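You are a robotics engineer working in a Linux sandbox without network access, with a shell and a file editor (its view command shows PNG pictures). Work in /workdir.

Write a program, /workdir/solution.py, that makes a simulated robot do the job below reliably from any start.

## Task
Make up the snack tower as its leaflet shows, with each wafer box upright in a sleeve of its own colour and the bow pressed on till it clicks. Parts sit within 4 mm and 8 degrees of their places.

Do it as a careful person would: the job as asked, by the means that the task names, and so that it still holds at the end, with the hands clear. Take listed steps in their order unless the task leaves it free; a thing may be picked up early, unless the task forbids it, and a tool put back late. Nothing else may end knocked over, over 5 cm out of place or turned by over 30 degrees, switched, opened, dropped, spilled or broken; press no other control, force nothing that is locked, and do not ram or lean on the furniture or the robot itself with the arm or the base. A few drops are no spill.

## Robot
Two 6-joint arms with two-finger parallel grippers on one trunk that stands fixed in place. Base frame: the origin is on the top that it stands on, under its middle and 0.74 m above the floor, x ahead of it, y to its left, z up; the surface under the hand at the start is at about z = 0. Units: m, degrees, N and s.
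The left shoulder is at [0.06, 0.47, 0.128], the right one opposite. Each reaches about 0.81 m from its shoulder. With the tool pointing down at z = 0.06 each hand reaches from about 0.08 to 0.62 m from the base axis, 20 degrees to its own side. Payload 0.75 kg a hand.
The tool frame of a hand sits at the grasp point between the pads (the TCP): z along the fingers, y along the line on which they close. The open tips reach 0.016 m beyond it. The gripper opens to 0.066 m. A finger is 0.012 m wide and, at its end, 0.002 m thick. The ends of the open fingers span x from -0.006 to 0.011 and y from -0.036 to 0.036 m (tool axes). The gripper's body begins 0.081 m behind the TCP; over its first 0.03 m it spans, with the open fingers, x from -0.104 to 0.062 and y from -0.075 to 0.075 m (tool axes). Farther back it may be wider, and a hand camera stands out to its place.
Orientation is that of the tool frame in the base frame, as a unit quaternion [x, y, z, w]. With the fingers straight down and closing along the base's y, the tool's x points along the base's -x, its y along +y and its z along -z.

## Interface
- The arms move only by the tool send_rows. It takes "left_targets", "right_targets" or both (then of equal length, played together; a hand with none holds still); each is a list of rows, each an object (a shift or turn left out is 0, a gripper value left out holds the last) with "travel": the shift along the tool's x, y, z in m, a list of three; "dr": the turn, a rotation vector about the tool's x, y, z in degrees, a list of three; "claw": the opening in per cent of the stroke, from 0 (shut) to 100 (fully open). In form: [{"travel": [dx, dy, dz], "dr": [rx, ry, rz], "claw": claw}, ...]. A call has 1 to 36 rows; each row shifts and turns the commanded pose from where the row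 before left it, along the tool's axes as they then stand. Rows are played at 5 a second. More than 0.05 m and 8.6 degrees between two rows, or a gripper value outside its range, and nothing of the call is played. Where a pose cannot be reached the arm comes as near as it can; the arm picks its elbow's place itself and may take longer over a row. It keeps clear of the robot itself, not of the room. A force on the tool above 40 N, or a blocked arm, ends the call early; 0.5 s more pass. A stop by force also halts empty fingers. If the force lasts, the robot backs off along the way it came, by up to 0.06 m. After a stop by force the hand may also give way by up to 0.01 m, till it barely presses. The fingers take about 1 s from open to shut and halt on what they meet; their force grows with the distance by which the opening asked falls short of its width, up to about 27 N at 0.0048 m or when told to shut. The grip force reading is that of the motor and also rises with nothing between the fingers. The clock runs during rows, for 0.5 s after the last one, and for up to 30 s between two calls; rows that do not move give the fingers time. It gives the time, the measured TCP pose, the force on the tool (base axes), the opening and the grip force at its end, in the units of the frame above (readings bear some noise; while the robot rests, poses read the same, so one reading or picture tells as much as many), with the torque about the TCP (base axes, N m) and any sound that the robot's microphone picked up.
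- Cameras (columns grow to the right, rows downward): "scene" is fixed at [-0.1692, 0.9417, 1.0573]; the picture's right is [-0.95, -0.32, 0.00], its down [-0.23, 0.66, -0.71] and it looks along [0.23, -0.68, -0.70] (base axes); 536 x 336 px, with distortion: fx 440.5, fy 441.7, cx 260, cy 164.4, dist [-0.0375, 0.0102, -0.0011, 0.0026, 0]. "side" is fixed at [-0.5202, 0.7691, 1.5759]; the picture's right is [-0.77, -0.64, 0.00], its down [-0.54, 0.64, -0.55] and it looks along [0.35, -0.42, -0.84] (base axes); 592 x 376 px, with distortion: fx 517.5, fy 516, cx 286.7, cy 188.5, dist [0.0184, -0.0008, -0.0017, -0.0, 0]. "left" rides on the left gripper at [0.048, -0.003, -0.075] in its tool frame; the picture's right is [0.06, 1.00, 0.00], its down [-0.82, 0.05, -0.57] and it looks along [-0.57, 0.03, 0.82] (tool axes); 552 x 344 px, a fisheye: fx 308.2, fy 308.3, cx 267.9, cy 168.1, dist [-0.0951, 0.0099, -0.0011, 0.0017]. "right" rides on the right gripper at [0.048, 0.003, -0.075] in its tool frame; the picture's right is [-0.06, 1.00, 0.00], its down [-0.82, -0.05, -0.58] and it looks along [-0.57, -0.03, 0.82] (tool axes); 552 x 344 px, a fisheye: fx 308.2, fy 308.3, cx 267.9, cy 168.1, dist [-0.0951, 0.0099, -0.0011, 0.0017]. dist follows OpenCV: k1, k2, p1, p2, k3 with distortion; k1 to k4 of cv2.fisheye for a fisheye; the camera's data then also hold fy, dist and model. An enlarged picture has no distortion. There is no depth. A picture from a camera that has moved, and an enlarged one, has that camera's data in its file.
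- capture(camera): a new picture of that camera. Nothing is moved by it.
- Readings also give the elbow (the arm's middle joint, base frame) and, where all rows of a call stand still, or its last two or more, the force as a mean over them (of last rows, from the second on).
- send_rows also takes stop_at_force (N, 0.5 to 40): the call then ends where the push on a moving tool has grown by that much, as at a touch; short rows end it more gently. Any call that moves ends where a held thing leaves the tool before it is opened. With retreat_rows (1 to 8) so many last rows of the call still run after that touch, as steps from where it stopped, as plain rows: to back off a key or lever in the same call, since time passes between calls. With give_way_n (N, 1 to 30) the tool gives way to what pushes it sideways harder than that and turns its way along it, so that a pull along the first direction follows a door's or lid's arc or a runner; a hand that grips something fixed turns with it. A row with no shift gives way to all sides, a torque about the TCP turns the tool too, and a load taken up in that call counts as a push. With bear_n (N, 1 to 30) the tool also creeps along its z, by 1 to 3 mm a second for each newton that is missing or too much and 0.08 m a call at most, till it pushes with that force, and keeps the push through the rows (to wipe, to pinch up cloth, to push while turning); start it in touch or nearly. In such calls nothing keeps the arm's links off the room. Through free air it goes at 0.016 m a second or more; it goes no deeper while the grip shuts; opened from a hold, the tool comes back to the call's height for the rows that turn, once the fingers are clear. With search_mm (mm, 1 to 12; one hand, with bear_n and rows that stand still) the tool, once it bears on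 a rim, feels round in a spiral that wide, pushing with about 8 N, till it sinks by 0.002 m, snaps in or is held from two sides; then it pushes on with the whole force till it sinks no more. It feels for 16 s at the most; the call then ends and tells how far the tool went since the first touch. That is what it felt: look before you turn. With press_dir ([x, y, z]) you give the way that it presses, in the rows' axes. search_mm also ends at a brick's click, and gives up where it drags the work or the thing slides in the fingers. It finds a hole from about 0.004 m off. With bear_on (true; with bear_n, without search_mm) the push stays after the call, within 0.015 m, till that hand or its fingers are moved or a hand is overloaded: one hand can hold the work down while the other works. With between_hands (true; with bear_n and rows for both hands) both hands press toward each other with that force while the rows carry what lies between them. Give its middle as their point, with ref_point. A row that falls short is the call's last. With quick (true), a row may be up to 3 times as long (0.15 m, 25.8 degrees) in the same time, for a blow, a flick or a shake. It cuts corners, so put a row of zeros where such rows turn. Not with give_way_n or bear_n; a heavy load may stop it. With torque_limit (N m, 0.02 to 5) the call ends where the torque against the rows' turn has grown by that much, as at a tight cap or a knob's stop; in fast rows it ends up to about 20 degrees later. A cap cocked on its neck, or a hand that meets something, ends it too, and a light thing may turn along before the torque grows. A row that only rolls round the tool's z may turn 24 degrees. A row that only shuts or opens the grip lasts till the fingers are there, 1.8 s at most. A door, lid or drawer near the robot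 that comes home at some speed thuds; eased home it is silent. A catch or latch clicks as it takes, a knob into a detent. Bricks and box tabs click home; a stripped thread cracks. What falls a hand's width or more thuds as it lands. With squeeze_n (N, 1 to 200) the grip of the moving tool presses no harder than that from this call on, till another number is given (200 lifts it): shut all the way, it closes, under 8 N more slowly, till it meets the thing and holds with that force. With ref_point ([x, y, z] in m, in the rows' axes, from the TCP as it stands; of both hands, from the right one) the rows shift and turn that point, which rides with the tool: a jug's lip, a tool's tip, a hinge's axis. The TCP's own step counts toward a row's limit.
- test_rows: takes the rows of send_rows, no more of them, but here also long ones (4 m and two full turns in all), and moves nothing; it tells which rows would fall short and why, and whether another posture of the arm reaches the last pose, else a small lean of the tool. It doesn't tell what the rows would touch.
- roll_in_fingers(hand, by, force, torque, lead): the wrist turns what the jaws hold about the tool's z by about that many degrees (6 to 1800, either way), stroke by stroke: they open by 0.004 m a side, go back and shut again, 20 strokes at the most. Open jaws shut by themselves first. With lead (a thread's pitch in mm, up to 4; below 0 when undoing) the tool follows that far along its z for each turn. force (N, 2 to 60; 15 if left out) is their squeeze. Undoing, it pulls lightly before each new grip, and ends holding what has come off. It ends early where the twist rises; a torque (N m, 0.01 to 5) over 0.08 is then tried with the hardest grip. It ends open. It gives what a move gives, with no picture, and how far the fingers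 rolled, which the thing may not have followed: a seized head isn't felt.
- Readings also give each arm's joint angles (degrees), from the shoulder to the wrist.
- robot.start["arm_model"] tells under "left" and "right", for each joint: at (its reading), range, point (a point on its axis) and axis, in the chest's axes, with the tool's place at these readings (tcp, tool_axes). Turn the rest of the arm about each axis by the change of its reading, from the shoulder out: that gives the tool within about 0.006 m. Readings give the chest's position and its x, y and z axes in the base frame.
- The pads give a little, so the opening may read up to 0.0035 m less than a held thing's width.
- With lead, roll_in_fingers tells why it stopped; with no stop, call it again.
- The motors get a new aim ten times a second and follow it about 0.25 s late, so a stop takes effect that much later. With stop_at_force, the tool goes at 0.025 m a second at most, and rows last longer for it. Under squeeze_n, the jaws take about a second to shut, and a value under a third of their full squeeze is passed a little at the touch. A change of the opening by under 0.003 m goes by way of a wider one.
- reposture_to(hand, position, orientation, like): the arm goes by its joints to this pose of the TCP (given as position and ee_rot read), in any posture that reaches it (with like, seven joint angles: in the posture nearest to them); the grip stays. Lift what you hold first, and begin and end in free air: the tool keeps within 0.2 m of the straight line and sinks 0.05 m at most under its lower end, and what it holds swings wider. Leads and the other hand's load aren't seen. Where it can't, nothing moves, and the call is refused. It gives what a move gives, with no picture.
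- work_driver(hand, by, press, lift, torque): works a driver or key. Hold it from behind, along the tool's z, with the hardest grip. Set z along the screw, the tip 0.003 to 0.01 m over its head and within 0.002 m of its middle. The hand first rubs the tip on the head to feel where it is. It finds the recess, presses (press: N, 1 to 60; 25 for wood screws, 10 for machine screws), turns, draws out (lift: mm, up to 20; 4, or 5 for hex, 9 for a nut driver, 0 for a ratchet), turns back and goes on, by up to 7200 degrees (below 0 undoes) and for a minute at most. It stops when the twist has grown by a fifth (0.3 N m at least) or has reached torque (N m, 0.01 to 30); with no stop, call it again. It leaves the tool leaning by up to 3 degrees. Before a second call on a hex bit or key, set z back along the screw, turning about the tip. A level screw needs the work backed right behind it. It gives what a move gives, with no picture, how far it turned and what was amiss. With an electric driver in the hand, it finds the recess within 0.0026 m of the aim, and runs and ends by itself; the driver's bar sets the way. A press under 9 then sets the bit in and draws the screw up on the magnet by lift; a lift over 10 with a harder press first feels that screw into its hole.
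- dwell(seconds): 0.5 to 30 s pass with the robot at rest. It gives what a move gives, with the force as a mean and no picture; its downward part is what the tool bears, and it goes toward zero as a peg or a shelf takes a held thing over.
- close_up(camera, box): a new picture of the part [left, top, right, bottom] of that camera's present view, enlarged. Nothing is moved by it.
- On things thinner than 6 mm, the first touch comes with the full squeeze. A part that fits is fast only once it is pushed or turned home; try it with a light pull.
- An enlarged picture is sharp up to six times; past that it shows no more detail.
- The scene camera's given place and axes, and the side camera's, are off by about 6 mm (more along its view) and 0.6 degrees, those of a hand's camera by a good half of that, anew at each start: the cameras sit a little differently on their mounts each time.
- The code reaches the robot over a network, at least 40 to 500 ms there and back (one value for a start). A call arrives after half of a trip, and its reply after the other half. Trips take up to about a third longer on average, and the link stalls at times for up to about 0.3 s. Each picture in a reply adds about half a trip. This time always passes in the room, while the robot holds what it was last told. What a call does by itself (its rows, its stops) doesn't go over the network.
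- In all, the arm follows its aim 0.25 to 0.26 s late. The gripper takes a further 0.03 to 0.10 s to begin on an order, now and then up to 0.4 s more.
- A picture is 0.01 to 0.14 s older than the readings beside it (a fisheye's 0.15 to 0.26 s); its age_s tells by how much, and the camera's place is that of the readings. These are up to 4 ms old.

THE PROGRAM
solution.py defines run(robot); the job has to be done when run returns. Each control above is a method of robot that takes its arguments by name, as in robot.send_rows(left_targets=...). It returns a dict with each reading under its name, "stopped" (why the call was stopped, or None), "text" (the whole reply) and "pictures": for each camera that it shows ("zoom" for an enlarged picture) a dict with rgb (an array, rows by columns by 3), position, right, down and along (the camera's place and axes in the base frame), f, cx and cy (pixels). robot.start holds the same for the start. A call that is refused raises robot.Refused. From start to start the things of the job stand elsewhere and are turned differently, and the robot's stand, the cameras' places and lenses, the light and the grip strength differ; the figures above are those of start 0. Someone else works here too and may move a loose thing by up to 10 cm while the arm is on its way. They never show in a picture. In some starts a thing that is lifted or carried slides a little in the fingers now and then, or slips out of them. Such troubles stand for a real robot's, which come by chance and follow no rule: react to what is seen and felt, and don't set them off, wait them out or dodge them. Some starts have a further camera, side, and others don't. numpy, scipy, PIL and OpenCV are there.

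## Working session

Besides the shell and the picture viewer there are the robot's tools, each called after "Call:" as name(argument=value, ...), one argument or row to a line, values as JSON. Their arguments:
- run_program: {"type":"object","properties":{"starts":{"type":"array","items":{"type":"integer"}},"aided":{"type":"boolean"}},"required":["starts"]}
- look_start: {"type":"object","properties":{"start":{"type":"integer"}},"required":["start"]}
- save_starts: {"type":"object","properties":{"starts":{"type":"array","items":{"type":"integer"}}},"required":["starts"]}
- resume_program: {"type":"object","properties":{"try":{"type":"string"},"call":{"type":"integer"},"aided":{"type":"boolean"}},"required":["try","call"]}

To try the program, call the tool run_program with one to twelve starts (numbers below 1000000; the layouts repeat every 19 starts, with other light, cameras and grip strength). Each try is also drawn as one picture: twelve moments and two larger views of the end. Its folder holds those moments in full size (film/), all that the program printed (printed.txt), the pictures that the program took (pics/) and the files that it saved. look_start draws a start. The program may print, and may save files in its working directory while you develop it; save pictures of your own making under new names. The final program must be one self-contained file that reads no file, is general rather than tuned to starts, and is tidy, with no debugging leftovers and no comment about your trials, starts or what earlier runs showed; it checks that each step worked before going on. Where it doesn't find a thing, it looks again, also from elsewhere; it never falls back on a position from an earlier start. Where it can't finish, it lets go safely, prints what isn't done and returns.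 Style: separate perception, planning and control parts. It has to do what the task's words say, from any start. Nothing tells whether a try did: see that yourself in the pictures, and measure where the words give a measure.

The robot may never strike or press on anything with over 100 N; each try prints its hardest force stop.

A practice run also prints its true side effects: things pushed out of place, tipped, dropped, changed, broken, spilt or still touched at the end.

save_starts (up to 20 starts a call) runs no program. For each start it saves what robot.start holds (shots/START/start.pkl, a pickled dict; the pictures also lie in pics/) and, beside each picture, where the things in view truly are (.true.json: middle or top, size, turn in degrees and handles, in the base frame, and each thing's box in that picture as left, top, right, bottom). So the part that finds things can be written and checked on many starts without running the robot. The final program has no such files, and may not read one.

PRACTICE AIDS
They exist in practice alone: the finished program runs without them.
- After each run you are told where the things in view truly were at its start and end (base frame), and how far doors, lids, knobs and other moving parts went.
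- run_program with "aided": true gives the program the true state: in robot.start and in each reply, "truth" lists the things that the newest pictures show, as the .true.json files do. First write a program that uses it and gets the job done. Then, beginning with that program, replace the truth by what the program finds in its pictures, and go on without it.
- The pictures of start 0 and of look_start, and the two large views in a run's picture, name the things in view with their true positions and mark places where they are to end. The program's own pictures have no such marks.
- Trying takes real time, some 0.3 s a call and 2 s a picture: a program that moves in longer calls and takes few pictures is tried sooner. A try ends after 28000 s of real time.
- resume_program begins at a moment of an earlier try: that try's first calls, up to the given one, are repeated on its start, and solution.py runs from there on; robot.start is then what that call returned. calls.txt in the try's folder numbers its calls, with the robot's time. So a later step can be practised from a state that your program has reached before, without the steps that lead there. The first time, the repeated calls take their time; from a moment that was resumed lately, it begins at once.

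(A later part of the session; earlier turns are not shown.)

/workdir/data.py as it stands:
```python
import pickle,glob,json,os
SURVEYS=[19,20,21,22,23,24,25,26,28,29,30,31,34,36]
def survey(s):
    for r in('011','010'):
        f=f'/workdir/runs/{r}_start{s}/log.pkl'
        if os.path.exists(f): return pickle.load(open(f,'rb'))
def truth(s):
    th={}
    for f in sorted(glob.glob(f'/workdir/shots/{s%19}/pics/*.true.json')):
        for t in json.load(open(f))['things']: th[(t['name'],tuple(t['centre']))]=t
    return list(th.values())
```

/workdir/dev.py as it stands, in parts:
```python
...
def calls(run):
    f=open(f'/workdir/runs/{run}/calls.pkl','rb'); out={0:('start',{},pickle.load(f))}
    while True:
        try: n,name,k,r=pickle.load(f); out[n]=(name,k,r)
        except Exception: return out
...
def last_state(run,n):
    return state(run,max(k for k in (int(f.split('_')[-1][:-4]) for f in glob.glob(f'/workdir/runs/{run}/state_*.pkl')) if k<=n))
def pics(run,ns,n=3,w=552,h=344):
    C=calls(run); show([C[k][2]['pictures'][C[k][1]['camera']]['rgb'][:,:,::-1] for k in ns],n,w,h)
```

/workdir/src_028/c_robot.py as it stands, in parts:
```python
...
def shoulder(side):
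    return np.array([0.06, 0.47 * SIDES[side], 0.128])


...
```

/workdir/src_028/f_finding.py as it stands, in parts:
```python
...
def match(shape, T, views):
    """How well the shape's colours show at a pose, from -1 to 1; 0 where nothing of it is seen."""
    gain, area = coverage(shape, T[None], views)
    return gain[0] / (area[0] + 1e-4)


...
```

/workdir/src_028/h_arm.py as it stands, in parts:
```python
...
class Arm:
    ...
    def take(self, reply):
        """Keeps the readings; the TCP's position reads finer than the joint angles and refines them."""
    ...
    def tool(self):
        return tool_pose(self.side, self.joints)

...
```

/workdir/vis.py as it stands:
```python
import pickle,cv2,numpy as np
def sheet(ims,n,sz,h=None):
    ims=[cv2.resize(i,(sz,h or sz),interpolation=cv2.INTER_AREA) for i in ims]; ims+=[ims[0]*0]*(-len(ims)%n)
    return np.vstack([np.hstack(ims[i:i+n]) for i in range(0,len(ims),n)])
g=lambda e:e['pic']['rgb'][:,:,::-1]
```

```bash
cd /workdir; export OMP_NUM_THREADS=1 OPENBLAS_NUM_THREADS=1; cat > a6.py <<'E'
exec(open('/workdir/dev.py').read())
import re
out=[]
for path in sorted(glob.glob(f'runs/028*/log.txt')):
    run=path.split('/')[1]; C=calls(run); job=last_state(run,10000); side=None
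    for l in open(path):
        if '====' in l: side=l.split('====')[1].split()[0]; what=l.split('====')[1].split()[1][:2]; lean=re.search(r'lean(\S+)',l)[1]; k0=0
        m=re.match(r'#(\d+) .* lower left (\S+) n(\d+) .* end',l)
        if m:
            n,left,k=int(m[1]),float(m[2]),int(m[3]); arm=job.arms[side]; F=[];Z=[]
            for i in range(n-k,n+1):
                j=i
                while side+'_position' not in C[j][2]: j-=1
                r=C[j][2]; arm.take(r); F.append(r[side+'_ft_force'][2]); Z.append(arm.tool[2,3]*1e3)
            reach=np.hypot(*(arm.tool[:2,3]-shoulder(side)[:2]))
            out.append((reach,run[9:],n,what,lean,k0,' '.join('%.0f/%.0f'%(z-Z[-1]+left,f) for z,f in zip(Z,F)),max(F[1:]))); k0+=1
for o in sorted(out):
    if o[-1]>5 or o[5] or o[0]<.2: print('%.2f'%o[0],*o[1:-1])
print(len(out))
E
python3 a6.py
```

```text
0.14 87 624 tu 7 0 27/4 17/5 6/3 -1/4
0.15 82 152 gr 4 0 27/3 15/4 5/2 -1/4
0.15 76 711 tu -9 0 26/4 15/4 4/4 -1/4
0.15 81 727 tu -9 0 28/3 18/5 8/5 -0/4
0.16 87 277 gr 180 0 26/4 16/5 6/5 0/4
0.16 84 429 or 120 0 27/4 17/3 6/4 -0/3
0.16 76 660 tu -17 0 28/4 17/4 7/4 -1/4
0.17 81 679 tu -17 0 28/5 18/4 8/4 -0/4
0.17 83 853 tu -9 0 27/4 16/4 7/3 -1/4
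0.17 86 560 tu 90 0 28/4 18/3 8/4 -1/4
0.17 83 896 tu 120 0 27/3 17/4 7/3 1/3
0.17 87 252 gr 90 0 28/3 17/4 7/4 -1/4
0.18 86 288 gr 90 0 27/4 17/3 8/4 0/4
0.18 87 293 gr 90 0 27/3 16/5 6/3 0/3
0.18 83 309 gr 4 1 12/4 8/4 4/4 0/4 -4/4 -8/4 -8/3
0.19 87 590 tu -9 0 27/4 16/3 6/4 -0/4
0.19 87 325 gr -55 1 12/3 7/3 3/4 -1/5 -1/9
0.19 86 571 tu 90 1 12/4 8/4 3/4 -1/4 -2/14
0.19 86 635 tu 45 0 28/4 18/4 7/4 1/3
0.19 86 694 tu 45 0 27/-3 18/3 7/3 0/7
0.20 86 319 gr -55 1 11/3 7/2 3/3 -0/7 -0/10
0.20 81 258 gr -55 0 28/3 18/4 7/4 0/9
0.20 87 262 gr 90 1 11/4 7/3 4/3 -0/6 -1/14
0.20 83 358 gr -4 0 27/4 16/3 5/4 -1/3
0.20 87 335 gr 4 0 27/4 16/4 6/4 -0/4
0.20 87 315 gr -55 0 28/4 17/3 7/4 0/12
0.20 86 309 gr -55 0 27/3 17/3 7/2 0/3
0.20 76 76 gr 0 0 27/4 17/4 7/3 -0/5
0.20 86 329 gr 4 0 26/4 17/4 6/3 -1/3
0.20 86 299 gr 90 1 12/4 7/3 3/3 -1/9 -1/15
0.21 84 466 or -55 1 11/3 7/4 3/3 -0/7 -0/6
0.21 84 444 or 120 1 30/-6 27/3 23/3 19/5 15/3 10/4 7/4 3/5 0/8 -0/9
0.22 76 465 or 45 1 12/4 9/3 5/3 2/10 1/14
0.22 87 385 gr -55 1 11/3 7/3 3/3 -1/6 -1/6
0.22 83 908 tu 120 1 12/3 9/3 4/3 1/5 -1/5
0.22 83 930 tu 55 1 12/-3 8/2 4/2 1/2 -1/3
0.22 87 375 gr -55 0 28/3 18/4 8/4 -0/7
0.22 87 304 gr 90 1 12/4 7/4 4/3 -1/3 -2/9
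0.22 83 550 gr 45 1 12/3 8/3 3/3 -1/3 -1/6
0.25 81 268 gr -55 1 12/4 7/3 3/2 -1/4 -1/9
0.26 81 428 gr 4 1 12/3 8/4 3/4 1/12 -2/14 -5/14
0.28 82 272 or 45 1 12/2 8/4 3/3 1/6 -0/8
0.40 86 237 gr -45 1 12/2 8/2 4/2 0/4 0/5
0.41 82 243 gr -90 1 11/3 7/3 4/2 -2/4 -2/2
0.43 82 329 gr -65 1 11/1 6/1 3/2 -1/3 -2/3
0.43 76 405 gr 55 1 13/2 8/2 5/2 1/2 1/8
0.51 84 302 gr 11 1 11/0 5/-1 4/3 -0/5 -1/14 -2/16
0.58 84 796 tu -9 1 13/4 9/3 6/2 2/6 2/12
0.59 85 267 or -14 1 54/0 49/2 46/3 43/2 43/5 43/7
0.60 86 705 tu 45 1 13/3 9/3 5/2 1/2 -1/3
0.60 83 610 or 16 1 14/3 11/4 7/4 2/2 -2/3
0.61 86 592 tu -17 1 12/3 9/2 5/3 3/6 3/9
144
```

```bash
cd /workdir; sed -n '1,50p' runs/028_start83/log.txt | grep -vE " lower |find_held" | cut -c1-230;  sed -n '84,92p' runs/028_start83/log.txt | cut -c1-330
```

```text
#70 t182 c30 calibrate ['[0.8 -0.2 -0.2 -1.1 1.9 1.5]', '[0.8 -0.4 0.0 -1.5 -0.4 -0.7]']
#70 t182 c36 review_tower q0.60 n3412 
#70 t182 c69 take_stock base [273.3 -35.1 8.1] -89.5; gr[227.7 358.6 47.5] gr[310.6 361.4 14.9]L gr[157.8 259.1 56.5] or[445.2 278.2 56.5] or[259.4 215.6 56.5] or[171.7 140.5 56.5] tu[114.2 -320.4 11.4]L tu[205.3 -380.0 38.0] tu[2
#70 t182 c70 next_move ==== left or[171.7 140.5 56.5] w44 lean0 cost0.8 -> [304.8 20.9 63.7] seat
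#74 t221 c71 confirm or[171.7 140.5 56.5] True q0.82 n62 [1.1 -0.1 -0.5 -0.2 0.1 -0.9]
#79 t229 c71 set_fingers 0.0 -> 42.8 F11.3
#84 t242 c72 sight_host q0.82 n143 [-1.5 -0.8 -0.0 0.4 0.0 -0.0]
#86 t245 c73 sight_host q0.79 n145 [0.6 0.3 1.3 -0.2 0.1 0.0]
#105 t272 c74 sight_host q0.79 n144 [-0.1 -0.4 0.1 -0.2 0.1 0.1]
#105 t272 c74 check_seated q0.66 n35 miss [0.6 -0.4 -1.3] 
#105 t272 c75 next_move ==== left or[445.2 278.2 56.5] w44 lean0 cost0.8 -> [208.1 -36.5 65.1] seat
#109 t279 c76 confirm or[445.2 278.2 56.5] True q0.89 n62 [-0.0 -0.2 -0.1 -0.2 -0.1 0.4]
#114 t288 c76 set_fingers 0.0 -> 42.8 F11.5
#119 t300 c77 sight_host q0.80 n160 [1.9 0.2 -1.5 -0.3 0.0 -0.1]
#121 t304 c78 sight_host q0.76 n147 [0.3 0.6 2.0 -0.3 -0.1 0.0]
#135 t322 c78 sight_host q0.77 n150 [0.1 0.3 -0.9 -0.2 -0.1 -0.1]
#148 t339 c79 sight_host q0.78 n149 [-0.2 -0.1 0.0 -0.2 -0.0 0.1]
#155 t348 c79 sight_host q0.77 n151 [0.1 -0.2 -0.1 -0.2 -0.1 -0.0]
#158 t357 c83 sight_host q0.63 n333 [-1.4 1.2 2.0 0.4 -0.1 -0.3]
#161 t377 c88 sight_host q0.65 n252 [0.1 -0.0 0.6 0.2 -0.0 -0.0]
#184 t420 c92 sight_host q0.78 n137 [1.6 1.7 -2.7 0.2 0.1 0.0]
#184 t420 c92 check_seated q0.86 n34 miss [-0.6 -0.1 -0.3] 
#184 t420 c92 next_move ==== left gr[227.7 358.6 47.5] w16 lean4 cost0.9 -> [241.7 22.1 60.0] seat
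#188 t431 c93 confirm gr[227.7 358.6 47.5] True q0.85 n59 [-0.3 -0.3 -1.0 -0.1 -0.1 -0.1]
#193 t440 c93 set_fingers 0.0 -> 15.1 F11.7
#197 t448 c95 sight_host q0.69 n301 [-2.5 -2.2 4.1 -0.0 0.1 -0.2]
#199 t451 c96 sight_host q0.59 n183 [0.9 -0.5 0.9 0.0 0.1 0.2]
#297 t621 c129 PRINT Trying again: the green box has swung too far in the fingers. 
#309 t649 c131 lower left -8.1 n6 F[-1.6 1.4 3.1] op15.4 end [0.5 1.0]
#350 t752 c151 review_tower q0.48 n2876 0.62 0.96
#350 t752 c161 confirm tu[205.3 -380.0 38.0] True q0.71 n184 [-1.0 -0.2 -1.2 -0.1 -0.3 0.0]
#350 t752 c163 confirm up[364.5 -258.6 45.5] True q0.45 n1141 [-0.4 -0.2 -1.1 0.1 -0.3 0.1]
#350 t752 c165 take_stock base [271.5 -37.3 10.0] -89.5; gr[309.5 361.5 15.5]L gr[157.2 259.2 56.5] or[259.4 215.5 56.5] tu[113.3 -320.1 12.3]L tu[204.3 -380.2 38.0] tu[242.3 -272.7 47.0] tu[423.5 -116.0 47.0] up[364.1 -258.8 45.5] bo[244.1 145.5 32.0] gr[222.7 364.6 47.5] missing [0, 0, 0, 0, 0] filled 001010000000
#350 t752 c165 next_move ==== left gr[222.7 364.6 47.5] w16 lean-4 cost0.9 -> [238.7 18.2 65.4] seat
#354 t778 c166 confirm gr[222.7 364.6 47.5] True q0.86 n58 [1.0 -0.7 -1.2 0.0 -0.1 0.9]
#358 t784 c166 lower left -0.9 n3 F[-0.2 1.4 3.2] op32.1 end [-1.1 -0.1]
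```

```bash
cd /workdir; export OMP_NUM_THREADS=1 OPENBLAS_NUM_THREADS=1; sed -n '48,84p' runs/028_start83/log.txt | grep -E "sight_host" | cut -c1-130;  python3 - <<'E'
exec(open('/workdir/dev.py').read())
C=calls('028_start83'); ns=[n for n in range(196,246) if C[n][0]=='capture']; print(ns)
pics('028_start83',[197,199,213,237]+[n for n in ns if 237<n<243],2,800,499)
E
```

```text
#199 t451 c96 sight_host q0.59 n183 [0.9 -0.5 0.9 0.0 0.1 0.2]
#213 t470 c96 sight_host q0.58 n182 [-0.4 0.1 0.2 0.0 0.1 -0.0]
#225 t485 c97 sight_host q0.56 n202 [0.1 -0.2 -0.2 0.0 0.1 0.1]
#237 t501 c98 sight_host q0.55 n195 [0.0 -0.3 0.3 -0.0 0.0 -0.0]
#240 t511 c101 sight_host q0.59 n302 [-0.3 1.8 2.7 0.6 0.1 -0.0]
#242 t523 c106 sight_host q0.68 n212 [0.7 -0.2 -1.0 0.1 -0.0 0.0]
#244 t526 c107 sight_host q0.56 n188 [-1.6 -7.5 8.4 0.0 0.2 0.1]
#259 t547 c108 sight_host q0.44 n195 [-0.0 -0.5 -0.1 -0.0 0.1 0.1]
#261 t550 c109 sight_host q0.52 n210 [0.3 -0.5 0.0 -0.0 0.1 -0.1]
#273 t566 c111 sight_host q0.45 n202 [-0.6 0.6 -1.2 0.0 0.2 0.2]
#285 t582 c112 sight_host q0.44 n200 [-0.3 -1.4 0.1 -0.2 0.2 0.1]
#288 t589 c115 sight_host q0.67 n208 [1.4 0.7 0.7 0.1 -0.1 -0.2]
#290 t599 c119 sight_host q0.57 n315 [0.1 2.5 4.2 0.6 0.0 -0.2]
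#292 t602 c121 sight_host q0.51 n193 [-3.9 -7.2 8.3 0.0 0.2 -0.1]
#295 t616 c126 sight_host q0.72 n179 [1.4 0.3 0.3 0.2 -0.2 -0.2]
#297 t621 c129 sight_host q0.72 n172 [1.2 0.0 -0.5 0.1 -0.2 -0.2]
[197, 199, 213, 225, 237, 240, 242, 244]
```

View /workdir/v/m.png

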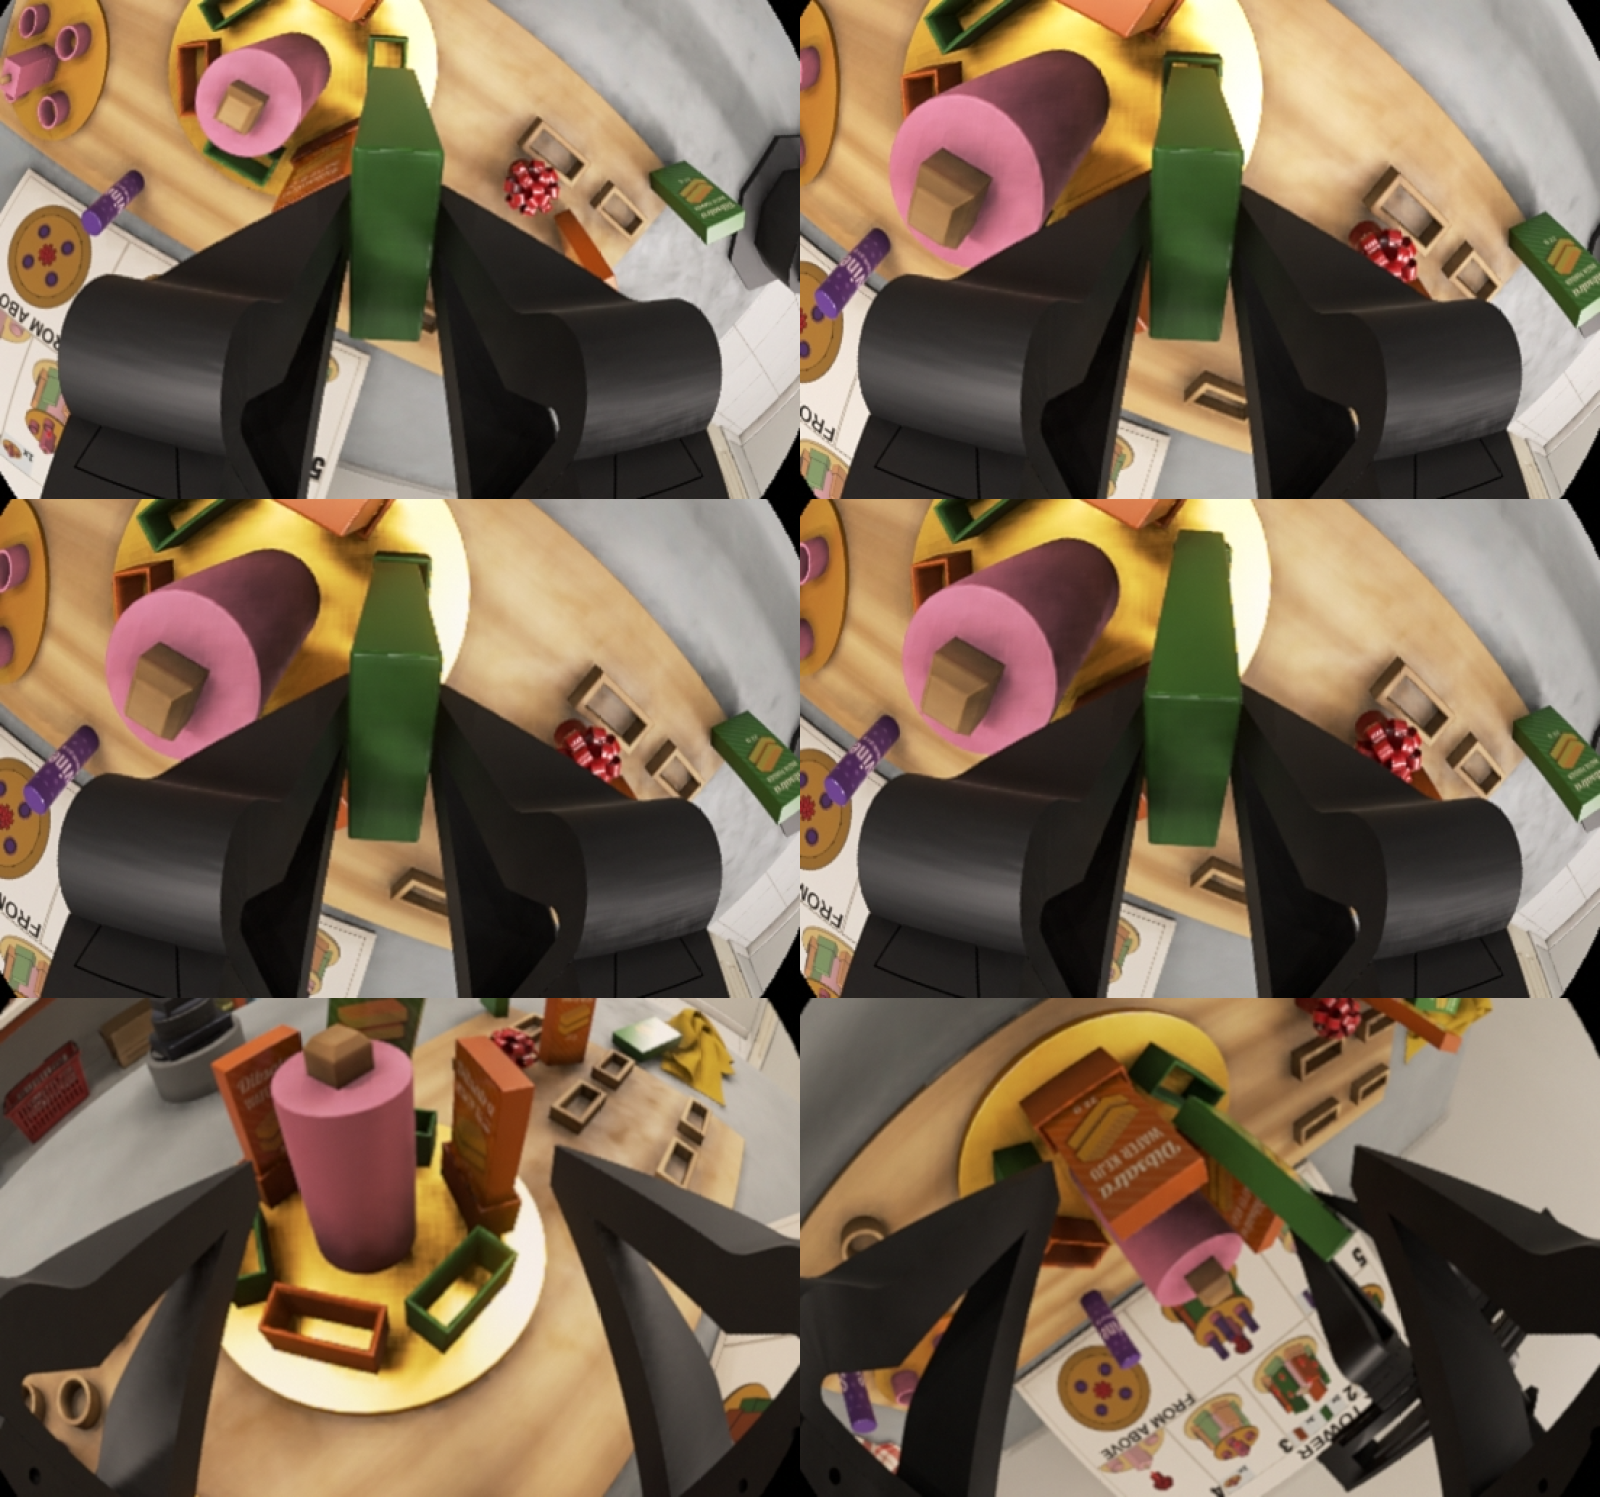

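```bash
cd /workdir; python3 - <<'E'
import pickle,numpy as np
rows=pickle.load(open('low.pkl','rb'))
for r in rows:
    if r[2]=='bo': print(r[0],r[1],r[2],'%.2f'%r[3],' '.join('%.0f/%.0f'%(h,f) for h,f in zip(r[5],r[6][:,2])))
for r in rows[::6]:
    if r[2]=='tu': print(r[0],r[1],r[2],'%.2f'%r[3],' '.join('%.0f/%.0f'%(h,f) for h,f in zip(r[5],r[6][:,2])))
E
for s in 76 81 82 83 84 86 87; do echo == $s; awk '/====/{on=($0~/ bo\[/)} on' runs/028_start$s/log.txt | grep -E "lower|SOUND|find_stem" | tail -n +2 | cut -c1-150; done; grep -h "lower" runs/02[01]*/log.txt | wc -l; sed -n '196,210p' runs/028_start86/log.txt | cut -c1-200
```

```text
76 575 bo 0.48 13/4 9/5 6/5 3/3 0/4 -2/4 -5/5 -6/6
81 598 bo 0.50 12/5 10/3 6/4 6/5 3/6 -1/5 -4/4 -7/4 -8/5 -9/5
82 487 bo 0.50 16/5 13/4 11/4 5/5 5/2 5/4 4/4 4/3 1/2 1/3 -4/4 -6/4 -8/5
83 768 bo 0.55 13/4 5/5 2/5 0/6 -4/5 -7/4 -8/5 -8/6 -9/7
84 664 bo 0.55 13/4 7/5 3/6 1/5 -1/5 -5/6 -7/4 -8/6 -9/7
86 441 bo 0.56 15/-5 9/6 8/7 4/6 2/5 2/7 2/8
86 468 bo 0.56 14/-2 8/5 6/5 6/1 7/-0 6/6 4/5 4/-1 1/5 -1/6 -5/-3 -5/4 -8/6 -9/6
87 508 bo 0.51 12/6 9/5 4/5 2/6 0/5 -2/4 -7/5 -8/6 -9/4
82 587 tu 0.52 15/-7 10/4 6/5 6/3 4/5 2/5 -0/5 -4/4 -5/4 -10/4 -12/4 -15/4 -18/4 -21/4 -23/5 -23/6
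83 807 tu 0.47 14/-6 11/3 7/3 7/2 7/-0 4/5 4/3 5/-0 4/3 -1/3 -4/4 -8/4 -11/4 -15/3 -17/3 -20/3 -23/3 -23/3
84 830 tu 0.52 16/-4 11/4 10/3 6/3 3/4 1/3 -2/3 -7/2 -9/2 -13/2 -15/2 -19/2 -21/4 -21/4
86 622 tu 0.47 12/4 7/4 7/4 2/3 1/3 -3/3 -6/3 -11/3 -14/4 -16/3 -18/4 -21/3 -22/3
== 76
#567 t1127 c271 find_stem q0.52 n27 [-0.2 2.0 -2.5 2.8 0.1 -0.3]
#575 t1136 c272 SOUND heard: snap
#575 t1136 c272 lower left 3.6 n7 F[2.0 -11.0 5.7] op36.3 rim10 13:0.9 9:1.0 6:0.3 3:0.6 0:1.2 -2:0.3 -5:0.5 -6:1.4
== 81
#588 t976 c198 find_stem q0.58 n25 [-0.7 0.8 -0.8 1.5 0.7 -0.2]
#598 t987 c198 SOUND heard: snap
#598 t987 c198 lower left 0.9 n9 F[4.3 -11.7 5.1] op39.1 rim10 12:2.0 10:2.6 6:1.3 6:0.9 3:0.3 -1:0.6 -4:0.6 -7:0.6 -8:0.6 -9:1.3
== 82
#474 t790 c155 find_stem q0.55 n27 [0.9 0.9 -0.7 1.5 -1.6 -0.2]
#487 t803 c155 SOUND heard: snap
#487 t803 c155 lower left 2.5 n12 F[3.3 -10.4 4.7] op39.9 rim10 16:1.6 13:0.4 11:1.8 5:1.6 5:1.2 5:1.2 4:0.6 4:1.2 1:1.4 1:0.9 -4:0.3 -6:0.5 -8:0.7
== 83
#759 t1518 c257 find_stem q0.53 n21 [-1.3 0.3 -2.3 1.2 0.5 -0.3]
#768 t1531 c257 SOUND heard: snap
#768 t1531 c257 lower left 1.1 n8 F[3.9 -12.3 7.0] op39.4 rim10 13:1.6 5:0.6 2:0.7 0:0.8 -4:0.5 -7:0.2 -8:0.5 -8:0.9 -9:1.2
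== 84
#655 t1146 c241 find_stem q0.69 n24 [0.2 2.1 -0.8 3.4 -0.8 -0.9]
#664 t1156 c242 SOUND heard: snap
#664 t1156 c242 lower left 0.9 n8 F[7.6 12.6 6.8] op37.8 rim10 13:0.8 7:0.5 3:0.7 1:0.6 -1:0.3 -5:0.3 -7:0.1 -8:0.3 -9:0.5
== 86
#433 t862 c151 find_stem q0.62 n21 [0.5 -1.2 -4.6 -0.8 -10.3 0.6]
#441 t873 c151 lower left 11.6 n6 F[5.3 12.8 8.2] op36.5 rim10 15:0.6 9:1.1 8:0.9 4:0.6 2:0.3 2:0.4 2:0.4
#454 t919 c166 find_stem q0.68 n12 [-3.6 2.8 -4.6 0.1 -2.0 -0.1]
#468 t938 c166 SOUND heard: snap
#468 t938 c166 lower left 1.4 n13 F[5.0 13.4 6.2] op36.3 rim10 14:1.6 8:3.5 6:1.9 6:1.9 7:1.3 6:1.8 4:1.2 4:0.4 1:0.2 -1:0.5 -5:1.0 -5:1.2 -8:0.7 -9:2
== 87
#498 t923 c161 find_stem q0.81 n28 [-2.1 2.0 -2.2 3.2 2.3 -0.4]
#508 t936 c161 SOUND heard: snap
#508 t936 c161 lower left 1.0 n8 F[3.0 -11.5 4.3] op39.3 rim10 12:1.5 9:1.6 4:0.8 2:0.9 0:0.5 -2:0.7 -7:0.6 -8:0.6 -9:0.3
394
#623 t1224 c214 find_held q0.50 n11 [0.2 -0.0 -1.0 -0.6 1.1 0.0] from [0.8 -0.0 -1.7 -0.5 0.4 0.0]
#626 t1228 c214 sight_host q0.74 n73 [-0.5 -0.4 -0.2 0.2 -0.1 -0.2]
#626 t1228 c214 check_seated q0.69 n42 miss [0.9 0.4 -1.8] 
#626 t1228 c217 next_move ==== right tu[75.5 -275.4 10.9]L w22 lean45 cost4.1 -> [71.8 134.6 37.9] ground
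#631 t1248 c219 confirm tu[75.5 -275.4 10.9]L True q0.81 n37 [-3.4 -2.1 -1.8 -0.0 -0.2 -0.2]
#635 t1254 c219 lower left 0.6 n3 F[2.7 0.9 3.2] op38.0 end [0.3 0.4]
#636 t1255 c219 set_fingers 0.0 -> 21.0 F16.0
#637 t1258 c219 STOP send_rows stopped in row 6 (right hand): the held thing left the tool; the commanded pose is now the measured one
#637 t1258 c219 PRINT Trying again: the right arm stopped: stopped in row 6 (right hand): the held thing left the tool; the commanded pose is now the measured one. 
#678 t1374 c243 review_tower q0.54 n3439 0.98 0.67 0.94 0.80 0.98 0.59 0.85 0.92 0.97 0.94
#678 t1374 c251 take_stock base [262.9 47.1 9.2] 165.3; tu[75.7 -278.3 11.4]L missing [0, 0, 0, 0, 0] filled 111111110111
#683 t1400 c255 confirm tu[75.7 -278.3 11.4]L True q0.59 n99 [0.4 -1.0 1.2 -0.1 -1.1 -0.1]
#683 t1400 c255 print_balance -0.25
#685 t1407 c257 confirm tu[76.1 -279.3 11.3]L True q0.47 n143 [0.2 -1.4 -0.3 0.3 3.1 -2.3]
#685 t1407 c257 print_balance -0.29
```

```bash
cd /workdir; cat src/d_vision.py src/e_calibration.py
```

```text
# ======================================================================
# Perception: pictures, colours and fitting shapes to them
# ======================================================================

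# Hue (degrees), saturation and greatest brightness of each colour, once the table top is balanced to grey.
COLOUR_RANGES = [
    (GREEN, (64, 150), (0.16, 2), 2),
    (GREEN, (49, 70), (0.30, 2), 0.36),
    (ORANGE, (10, 33.5), (0.58, 2), 2),
    (ORANGE, (10, 24), (0.25, 2), 2),
    (PURPLE, (250, 334), (0.14, 2), 2),
    (RED, (352, 368), (0.52, 2), 2),
    (PINK, (334, 357), (0.24, 0.58), 2),
    (GOLD, (30, 66), (0.57, 2), 2),
    (GOLD, (43, 66), (0.20, 2), 2),
    (WOOD, (26, 41), (0.27, 0.55), 2),
    (GREY, (-180, 540), (-1, 0.12), 2),
]
# How much an edge counts where the colour beside it is off; the glossy tubes mirror what is around them.
OFF_COLOUR = np.where(np.arange(ANY + 1) == PURPLE, 0.6, 0.25)
RIBBON_GRAIN = 0.0013


def band(value, low, high, softness):
    return np.clip(np.minimum(value - low, high - value) / softness + 0.5, 0, 1)


def colour_shares(rgb):
    """For each pixel, how well it matches each colour (0 to 1)."""
    hue, saturation, value = cv2.split(cv2.cvtColor(rgb, cv2.COLOR_RGB2HSV))
    shares = np.zeros((*hue.shape, ANY + 1), np.float32)
    lit = band(value * saturation, 0.035, 2, 0.03)
    for colour, (low, high), saturations, brightest in COLOUR_RANGES:
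        middle = (low + high) / 2
        match = band(wrapped(hue - middle, 360) + middle, low, high, 4) * band(saturation, *saturations, 0.1)
        match *= band(value, 0.25, 2, 0.1) if colour == GREY else lit * band(value, -1, brightest, 0.08)
        shares[..., colour] = np.maximum(shares[..., colour], match)
    shares[..., BLACK] = band(value, -1, 0.33, 0.15) * band(value * saturation, -1, 0.07, 0.04)
    return shares


def white_balance(pictures):
    """Channel gains that turn the colourless parts of the pictures grey."""
    pixels = np.concatenate([p["rgb"][::4, ::4].reshape(-1, 3) for p in pictures]).astype(np.float32)
    pixels = pixels[(pixels.max(1) > 90) & (pixels.max(1) < 235)]
    gains = np.ones(3, np.float32)
    for limit in (0.3, 0.2, 0.15):
        balanced = pixels * gains
        grey = pixels[np.ptp(balanced, axis=1) < limit * balanced.max(1)]
        gains = 1 / np.median(grey / grey.mean(1, keepdims=True), axis=0)
    return gains


def small_holes(mask):
    """The holes in a mask that are smaller than the blob around them, as print on a coloured face is."""
    filled = ndimage.binary_fill_holes(mask)
    labels, count = ndimage.label(filled)
    solid = ndimage.mean(mask, labels, np.arange(count + 1)) > 0.5
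    return filled & solid[labels]


def camera_pose(picture):
    u, _, vt = np.linalg.svd(np.array([picture["right"], picture["down"], picture["along"]]).T)
    return pose(picture["position"], u @ vt)


class View:
    """A hand camera's picture with its pose; what the fingers cover counts as not seen."""

    def __init__(self, picture, gains, tool, mount, opening):
        self.picture, self.f = picture, picture["f"]
        self.tool, self.pose = tool, tool @ mount
        raw = picture["rgb"]
        rgb = cv2.GaussianBlur(np.clip(raw * gains / 255, 0, 1).astype(np.float32), (0, 0), 0.6)
        self.lab = cv2.cvtColor(rgb, cv2.COLOR_RGB2Lab)
        self.shares = np.float16(colour_shares(rgb))
        self.glare = ndimage.binary_opening(raw.min(2) > 205, iterations=2)
        covered = np.uint8(ndimage.binary_opening(raw.max(2) < 4, iterations=3))
        for outline in finger_outlines(opening) if opening is not None else []:
            cv2.fillPoly(covered, [np.int32(self.project(apply(tool, densified(outline, 8))).round())], 1)
        self.seen = cv2.dilate(covered, np.ones((7, 7), np.uint8)) == 0
        self.seen[[0, 1, -2, -1]] = self.seen[:, [0, 1, -2, -1]] = False

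    @cached_property
    def evidence(self):
        """For each pixel and colour: 1 where it shows, -1 where the ground shows, near 0 where that is hidden."""
        shares = np.float32(self.shares)
        for colour in (GREEN, ORANGE, PURPLE, RED):
            closed = cv2.morphologyEx(shares[..., colour], cv2.MORPH_CLOSE, np.ones((5, 5), np.uint8))
            shares[..., colour] = np.maximum(closed, small_holes(closed > 0.5))
        screen = np.maximum(shares[..., [GREEN, ORANGE, PURPLE, RED, PINK, BLACK]].max(2) * 0.6, self.glare * 0.8)
        evidence = shares - (1 - shares) * (1 - screen[..., None])
        return np.float16(cv2.GaussianBlur(evidence, (0, 0), 1.2) * self.seen[..., None])

    def moved(self, T):
        other = copy.copy(self)
        other.tool, other.pose = T @ self.tool, T @ self.pose
        return other

    def explain(self, solids):
        """Takes the colours of known solids out of the evidence."""
        for solid in solids:
            mask = np.zeros(self.seen.shape, np.uint8)
            cv2.fillConvexPoly(mask, cv2.convexHull(np.int32(self.project(solid.corners).clip(-999, 999).round())), 1)
            self.evidence[cv2.dilate(mask, np.ones((5, 5), np.uint8)) > 0, solid.colour] = 0

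    def shows(self, points):
        return self.seen[self.index(self.project(points))]

    @property
    def eye(self):
        return self.pose[:3, 3]

    def project(self, points):
        return self.pixels(apply(inverse(self.pose), points))

    def pixels(self, local):
        """Pixel coordinates of points given in the camera's own axes."""
        p = self.picture
        x, y, z = local[..., 0], local[..., 1], local[..., 2]
        if p.get("model") == "fisheye":
            radius = np.sqrt(x * x + y * y) + 1e-9
            angle = np.arctan2(radius, z)
            square, (k1, k2, k3, k4) = np.minimum(angle * angle, 2), p["dist"]
            scale = angle * (1 + square * (k1 + square * (k2 + square * (k3 + square * k4)))) / radius
        else:
            scale = 1 / np.maximum(z, 1e-3)
        return np.stack([p["f"] * scale * x + p["cx"], p.get("fy", p["f"]) * scale * y + p["cy"]], -1)

    def index(self, pixels):
        """Rows and columns of the nearest pixels; points outside land on the unseen border."""
        height, width = self.seen.shape
        return (np.clip(pixels[..., 1] + 0.5, 0, height - 1).astype(np.intp),
                np.clip(pixels[..., 0] + 0.5, 0, width - 1).astype(np.intp))


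@dataclass
class Fit:
    pose: np.ndarray
    quality: float
    samples: int
    information: np.ndarray


def shape_edges(shape, others=()):
    """A source of edges for fit_edges: those of a shape that show past itself and other solids."""
    def edges(view, T):
        solids = shape.at(T)
        points, directions = joined([solid.edges(view.eye) for solid in solids])
        distance, rays = np.linalg.norm(points - view.eye, axis=1), unit(points - view.eye)
        aside = unit(np.cross(rays, directions)) * 1.5 / view.f
        depth, colours = cast(solids + list(others), view.eye, np.concatenate([rays, rays - aside, rays + aside]))
        shows = depth[:len(rays)] > distance - 0.0006
        return points[shows], directions[shows], colours.reshape(3, -1)[1:].T[shows]
    return edges


def finger_edges(opening):
    """A source of edges for fit_edges: the straight sides and the tips of both fingers."""
    def edges(view, T):
        pieces = []
        for outline, colours in zip(finger_outlines(opening), ([ANY, BLACK], [BLACK, ANY])):
            points, directions = joined([segment(a, b) for a, b in zip(outline[:3], outline[1:4])])
            pieces.append((apply(T, points), directions @ T[:3, :3].T, np.tile(colours, (len(points), 1))))
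        return joined(pieces)
    return edges


def trace_edges(view, points, directions, colours, origin, span, ribbon_grain=RIBBON_GRAIN):
    """Searches across each model edge for picture edges with the right colours on both sides.

    Gives their offsets, their strengths, and how a pose step about origin shifts the model edge. Offsets count in
    pixels, but in coarser steps along the ragged outline of the red ribbon.
    """
    ragged = (colours == RED).any(1, keepdims=True)
    grain = np.maximum(np.linalg.norm(points - view.eye, axis=1, keepdims=True) / view.f, ribbon_grain * ragged)
    across = unit(np.cross(points - view.eye, directions))
    at = view.project(points)
    step = view.project(points + across * grain) - at
    ticks = np.arange(-span - 2, span + 2.1, 0.5)
    path = (at[:, None] + ticks[:, None] * step[:, None]).astype(np.float32)
    rows, columns = view.index(path)
    profile = cv2.remap(view.lab, path[..., 0], path[..., 1], cv2.INTER_LINEAR)
    slope = np.linalg.norm(profile[:, 2:] - profile[:, :-2], axis=2)
    before, peak, after = slope[:, 2:-4], slope[:, 3:-3], slope[:, 4:-2]
    offsets = ticks[4:-4] + 0.25 * np.clip((before - after) / np.minimum(before - 2 * peak + after, -1e-6), -1, 1)
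    strength = (peak >= before) * (peak > after) * peak ** 2 / (peak ** 2 + 2.5 ** 2)
    for side, window in enumerate((np.s_[:, :-8], np.s_[:, 8:])):
        own, other = colours[:, side, None], colours[:, 1 - side, None]
        pixel = rows[window], columns[window]
        foreign = 1 - 0.85 * view.shares[(*pixel, other)]
        native = OFF_COLOUR[own] + (1 - OFF_COLOUR[own]) * view.shares[(*pixel, own)]
        strength *= view.seen[pixel] * np.where((own == ANY) | (own == GOLD), foreign, native)
    shows = view.seen[view.index(at)] & (colours != RED).any(1)
    jacobian = np.c_[across, np.cross(points - origin, across)] / grain
    return offsets[shows], strength[shows], jacobian[shows], (colours[:, 0] != colours[:, 1])[shows]


def fit_edges(edges, T, views, spread, spans=(8, 4, 2), prior=None, ribbon_grain=RIBBON_GRAIN):
    """Refines a pose till the model's edges lie on the pictures' edges.

    spread is the doubt about the prior pose (T if none is given): three shifts and three turns.
    """
    prior, stiffness = T if prior is None else prior, np.diag(1 / np.square(spread))
    for span in spans:
        sources = [(view, *edges(view, T)) for view in views]
        traces = [trace_edges(*source, T[:3, 3], span, ribbon_grain) for source in sources if len(source[1])]
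        if not sum(len(trace[0]) for trace in traces):
            return Fit(T, 0.0, 0, stiffness)
        offsets, strength, jacobian, telling = joined(traces)
        step, away = np.zeros(6), step_between(prior, T)
        for width in np.geomspace(span / 2, max(0.6, span / 6), 7):
            misses = offsets - (jacobian @ step)[:, None]
            votes = strength * np.exp(-0.5 * (misses / width) ** 2)
            total = votes.sum(1) + 0.08
            information = jacobian.T @ (jacobian * (votes.sum(1) / total)[:, None]) / max(1.0, width) ** 2
            pull = jacobian.T @ ((votes * misses).sum(1) / total) / max(1.0, width) ** 2
            step += np.linalg.solve(information + stiffness, pull - stiffness @ (away + step))
        T = nudged(T, step)
    support = (strength * np.exp(-0.5 * (offsets - (jacobian @ step)[:, None]) ** 2)).max(1)
    return Fit(T, float(support[telling].sum() / (telling.sum() + 1)), int(telling.sum()), information + stiffness)


def doubt(shift, turn, height=None, tilt=None):
    """A spread for fit_edges from metres and degrees; height and tilt may be known better than the rest."""
    tilt = turn if tilt is None else tilt
    return np.array([shift, shift, shift if height is None else height, tilt * DEG, tilt * DEG, turn * DEG])


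def coverage(shape, poses, views):
    """For each pose: the evidence for the shape's colours over its outline, and the area that tells anything."""
    gain, area = np.zeros(len(poses)), np.zeros(len(poses))
    points, normals = np.float32(shape.points), np.float32(shape.normals)
    for view in views:
        M = np.float32(inverse(view.pose) @ poses)
        local = points @ M[:, :3, :3].transpose(0, 2, 1) + M[:, None, :3, 3]
        eye = -np.einsum("nij,ni->nj", M[:, :3, :3], M[:, :3, 3])
        facing = np.maximum(eye @ normals.T - (points * normals).sum(1), 0) / np.linalg.norm(eye, axis=1)[:, None]
        evidence = facing * view.evidence[(*view.index(view.pixels(local)), shape.colours)]
        gain, area = gain + evidence.sum(1), area + np.abs(evidence).sum(1)
    return gain, area


def nudged_many(T, steps):
    poses = np.tile(T, (len(steps), 1, 1))
    poses[:, :3, 3] += steps[:, :3]
    poses[:, :3, :3] = Rotation.from_rotvec(steps[:, 3:]).as_matrix() @ T[:3, :3]
    return poses


def climb(shape, T, views, spread, rounds=6, count=60):
    """Improves a pose by random search on its coverage; gives the pose and that coverage."""
    random = np.random.default_rng(0)
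    for scale in np.geomspace(1, 0.2, rounds):
        steps = random.normal(size=(count, 6)) * spread * scale
        steps[0] = 0
        order = np.argsort(-coverage(shape, nudged_many(T, steps), views)[0])
        poses = nudged_many(T, np.array([steps[order[0]], steps[order[:count // 10]].mean(0)]))
        gains = coverage(shape, poses, views)[0]
        T = poses[gains.argmax()]
    return T, gains.max()


def level_poses(xs, ys, z, yaws):
    steps = grid(xs, ys, [z], [0], [0], yaws)
    return nudged_many(np.eye(4), steps)


def ranked(shape, poses, views):
    """The poses in the order of their coverage, the best first."""
    gains = np.concatenate([coverage(shape, part, views)[0] for part in np.array_split(poses, len(poses) // 400 + 1)])
    return poses[np.argsort(-gains)]


def best_of(shape, poses, views):
    return ranked(shape, poses, views)[0]


# ======================================================================
# Perception: where the hands and their cameras truly are
# ======================================================================

OFFSET_DOUBT = np.radians([1.5, 1.0, 1.0, 3.5, 2.0, 2.5])
SHIFT_DOUBT = 0.005
VIEW_DOUBT = doubt(0.0012, 0.45)


class Trouble(Exception):
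    """A step did not work; the message says what was seen or felt."""


class Hindrance(Trouble):
    """A trouble that has left all things where they were."""


@dataclass
class Shot:
    """A picture with the joint angles that were read and the opening of the fingers."""

    picture: dict
    joints: np.ndarray
    opening: float


class HandEye:
    """Turns an arm's readings and pictures into true poses and views."""

    def __init__(self, side, mount):
        self.side, self.mount = side, mount
        self.offsets, self.gains, self.open_view = np.zeros(6), np.ones(3), None

    def view(self, shot):
        tool = tool_pose(self.side, shot.joints + self.offsets)
        return View(shot.picture, self.gains, tool, self.mount, shot.opening)

    def learn_mount(self, shots):
        """Finds the camera's place on the hand from where the open fingers show."""
        self.gains = white_balance([shot.picture for shot in shots])
        views = [View(shot.picture, self.gains, np.eye(4), self.mount, None) for shot in shots[::2]]
        fit = fit_edges(finger_edges(shots[0].opening), np.eye(4), views, doubt(0.004, 0.25), (40, 28, 18, 10, 5, 2))
        if fit.quality < 0.35:
            raise Trouble(f"the {self.side} camera does not show its fingers")
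        self.mount = inverse(fit.pose) @ self.mount
        self.open_view = self.view(shots[0])

    def shows(self, tool, points):
        """Which of the points would be in the picture with the open hand at this pose."""
        return self.open_view.moved(tool @ inverse(self.open_view.tool)).shows(points)


def search_base(view):
    """The tower base's rough pose from one view, with nothing known about it."""
    post = Shape("post", [POST])
    T = best_of(post, level_poses(np.arange(0.08, 0.5, 0.01), np.arange(-0.2, 0.2, 0.01), BOARD_TOP, [0]), [view])
    near = np.array([-0.008, 0, 0.008])
    return best_of(BASE, level_poses(T[0, 3] + near, T[1, 3] + near, BOARD_TOP, np.arange(0, 120, 8) * DEG), [view])


def sight_base(view, guess, shift):
    """Fits the tower base in a view whose own pose may be off by some degrees."""
    rough, _ = climb(BASE, guess, [view], doubt(shift, 3, 0.002, 1), rounds=8)
    return fit_edges(shape_edges(BASE), rough, [view], doubt(0.02, 4), (10, 7, 5, 3, 2))


def solve_offsets(hands, sightings, base):
    """Sets the joint offsets with which all sightings show the base at one place; gives that place."""
    def unpack(x):
        return dict(zip(hands, x[4:].reshape(-1, 6))), pose(x[:3], rot_z(x[3]))

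    def errors(x):
        offsets, T = unpack(x)
        parts = [weight @ step_between(T, tool_pose(side, joints + offsets[side]) @ in_tool)
                 for side, joints, in_tool, weight in sightings]
        for side, offset in offsets.items():
            usual = joints_for(side, pose([0.28, 0.2 * SIDES[side], 0.1], pointing_down()))
            shift = (tool_pose(side, usual + offset) - tool_pose(side, usual))[:3, 3]
            parts += [offset / OFFSET_DOUBT, shift / SHIFT_DOUBT]
        return np.concatenate([*parts, [(x[2] - BOARD_TOP) / 0.0005]])

    first = np.concatenate([base[:3, 3], [heading(base[:, 0])], *(hand.offsets for hand in hands.values())])
    offsets, base = unpack(least_squares(errors, first, loss="soft_l1", f_scale=2, x_scale=0.01).x)
    for side, hand in hands.items():
        hand.offsets = offsets[side]
    return base


def calibrate(hands, shots):
    """Learns both arms' errors from their shots of the tower base; gives the base's pose."""
    sightings, base = [], None
    for side, hand in hands.items():
        hand.learn_mount(shots[side])
        waiting = list(shots[side])
        for shot in shots[side] * 2:
            if not any(shot is other for other in waiting):
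                continue
            view, own = hand.view(shot), sum(entry[0] == side for entry in sightings)
            if own:
                fit = sight_base(view, base, 0.015 / own)
            else:
                guess = search_base(view)
                if base is not None:
                    turn = heading(base[:, 0]) + wrapped(heading(guess[:, 0]) - heading(base[:, 0]), 120 * DEG)
                    guess = pose(guess[:3, 3], rot_z(turn))
                fit = sight_base(view, guess, 0.004)
            if fit.quality > 0.42 and fit.samples > 300:
                covariance = 4 * np.linalg.inv(fit.information) + np.diag(VIEW_DOUBT ** 2)
                weight = np.linalg.inv(np.linalg.cholesky(covariance))
                sightings.append((side, shot.joints, inverse(view.tool) @ fit.pose, weight))
                base = solve_offsets(hands, sightings, fit.pose if base is None else base)
                waiting = [other for other in waiting if other is not shot]
        if len(shots[side]) - len(waiting) < 2:
            raise Trouble(f"the {side} camera does not find the tower base")
    return base
```

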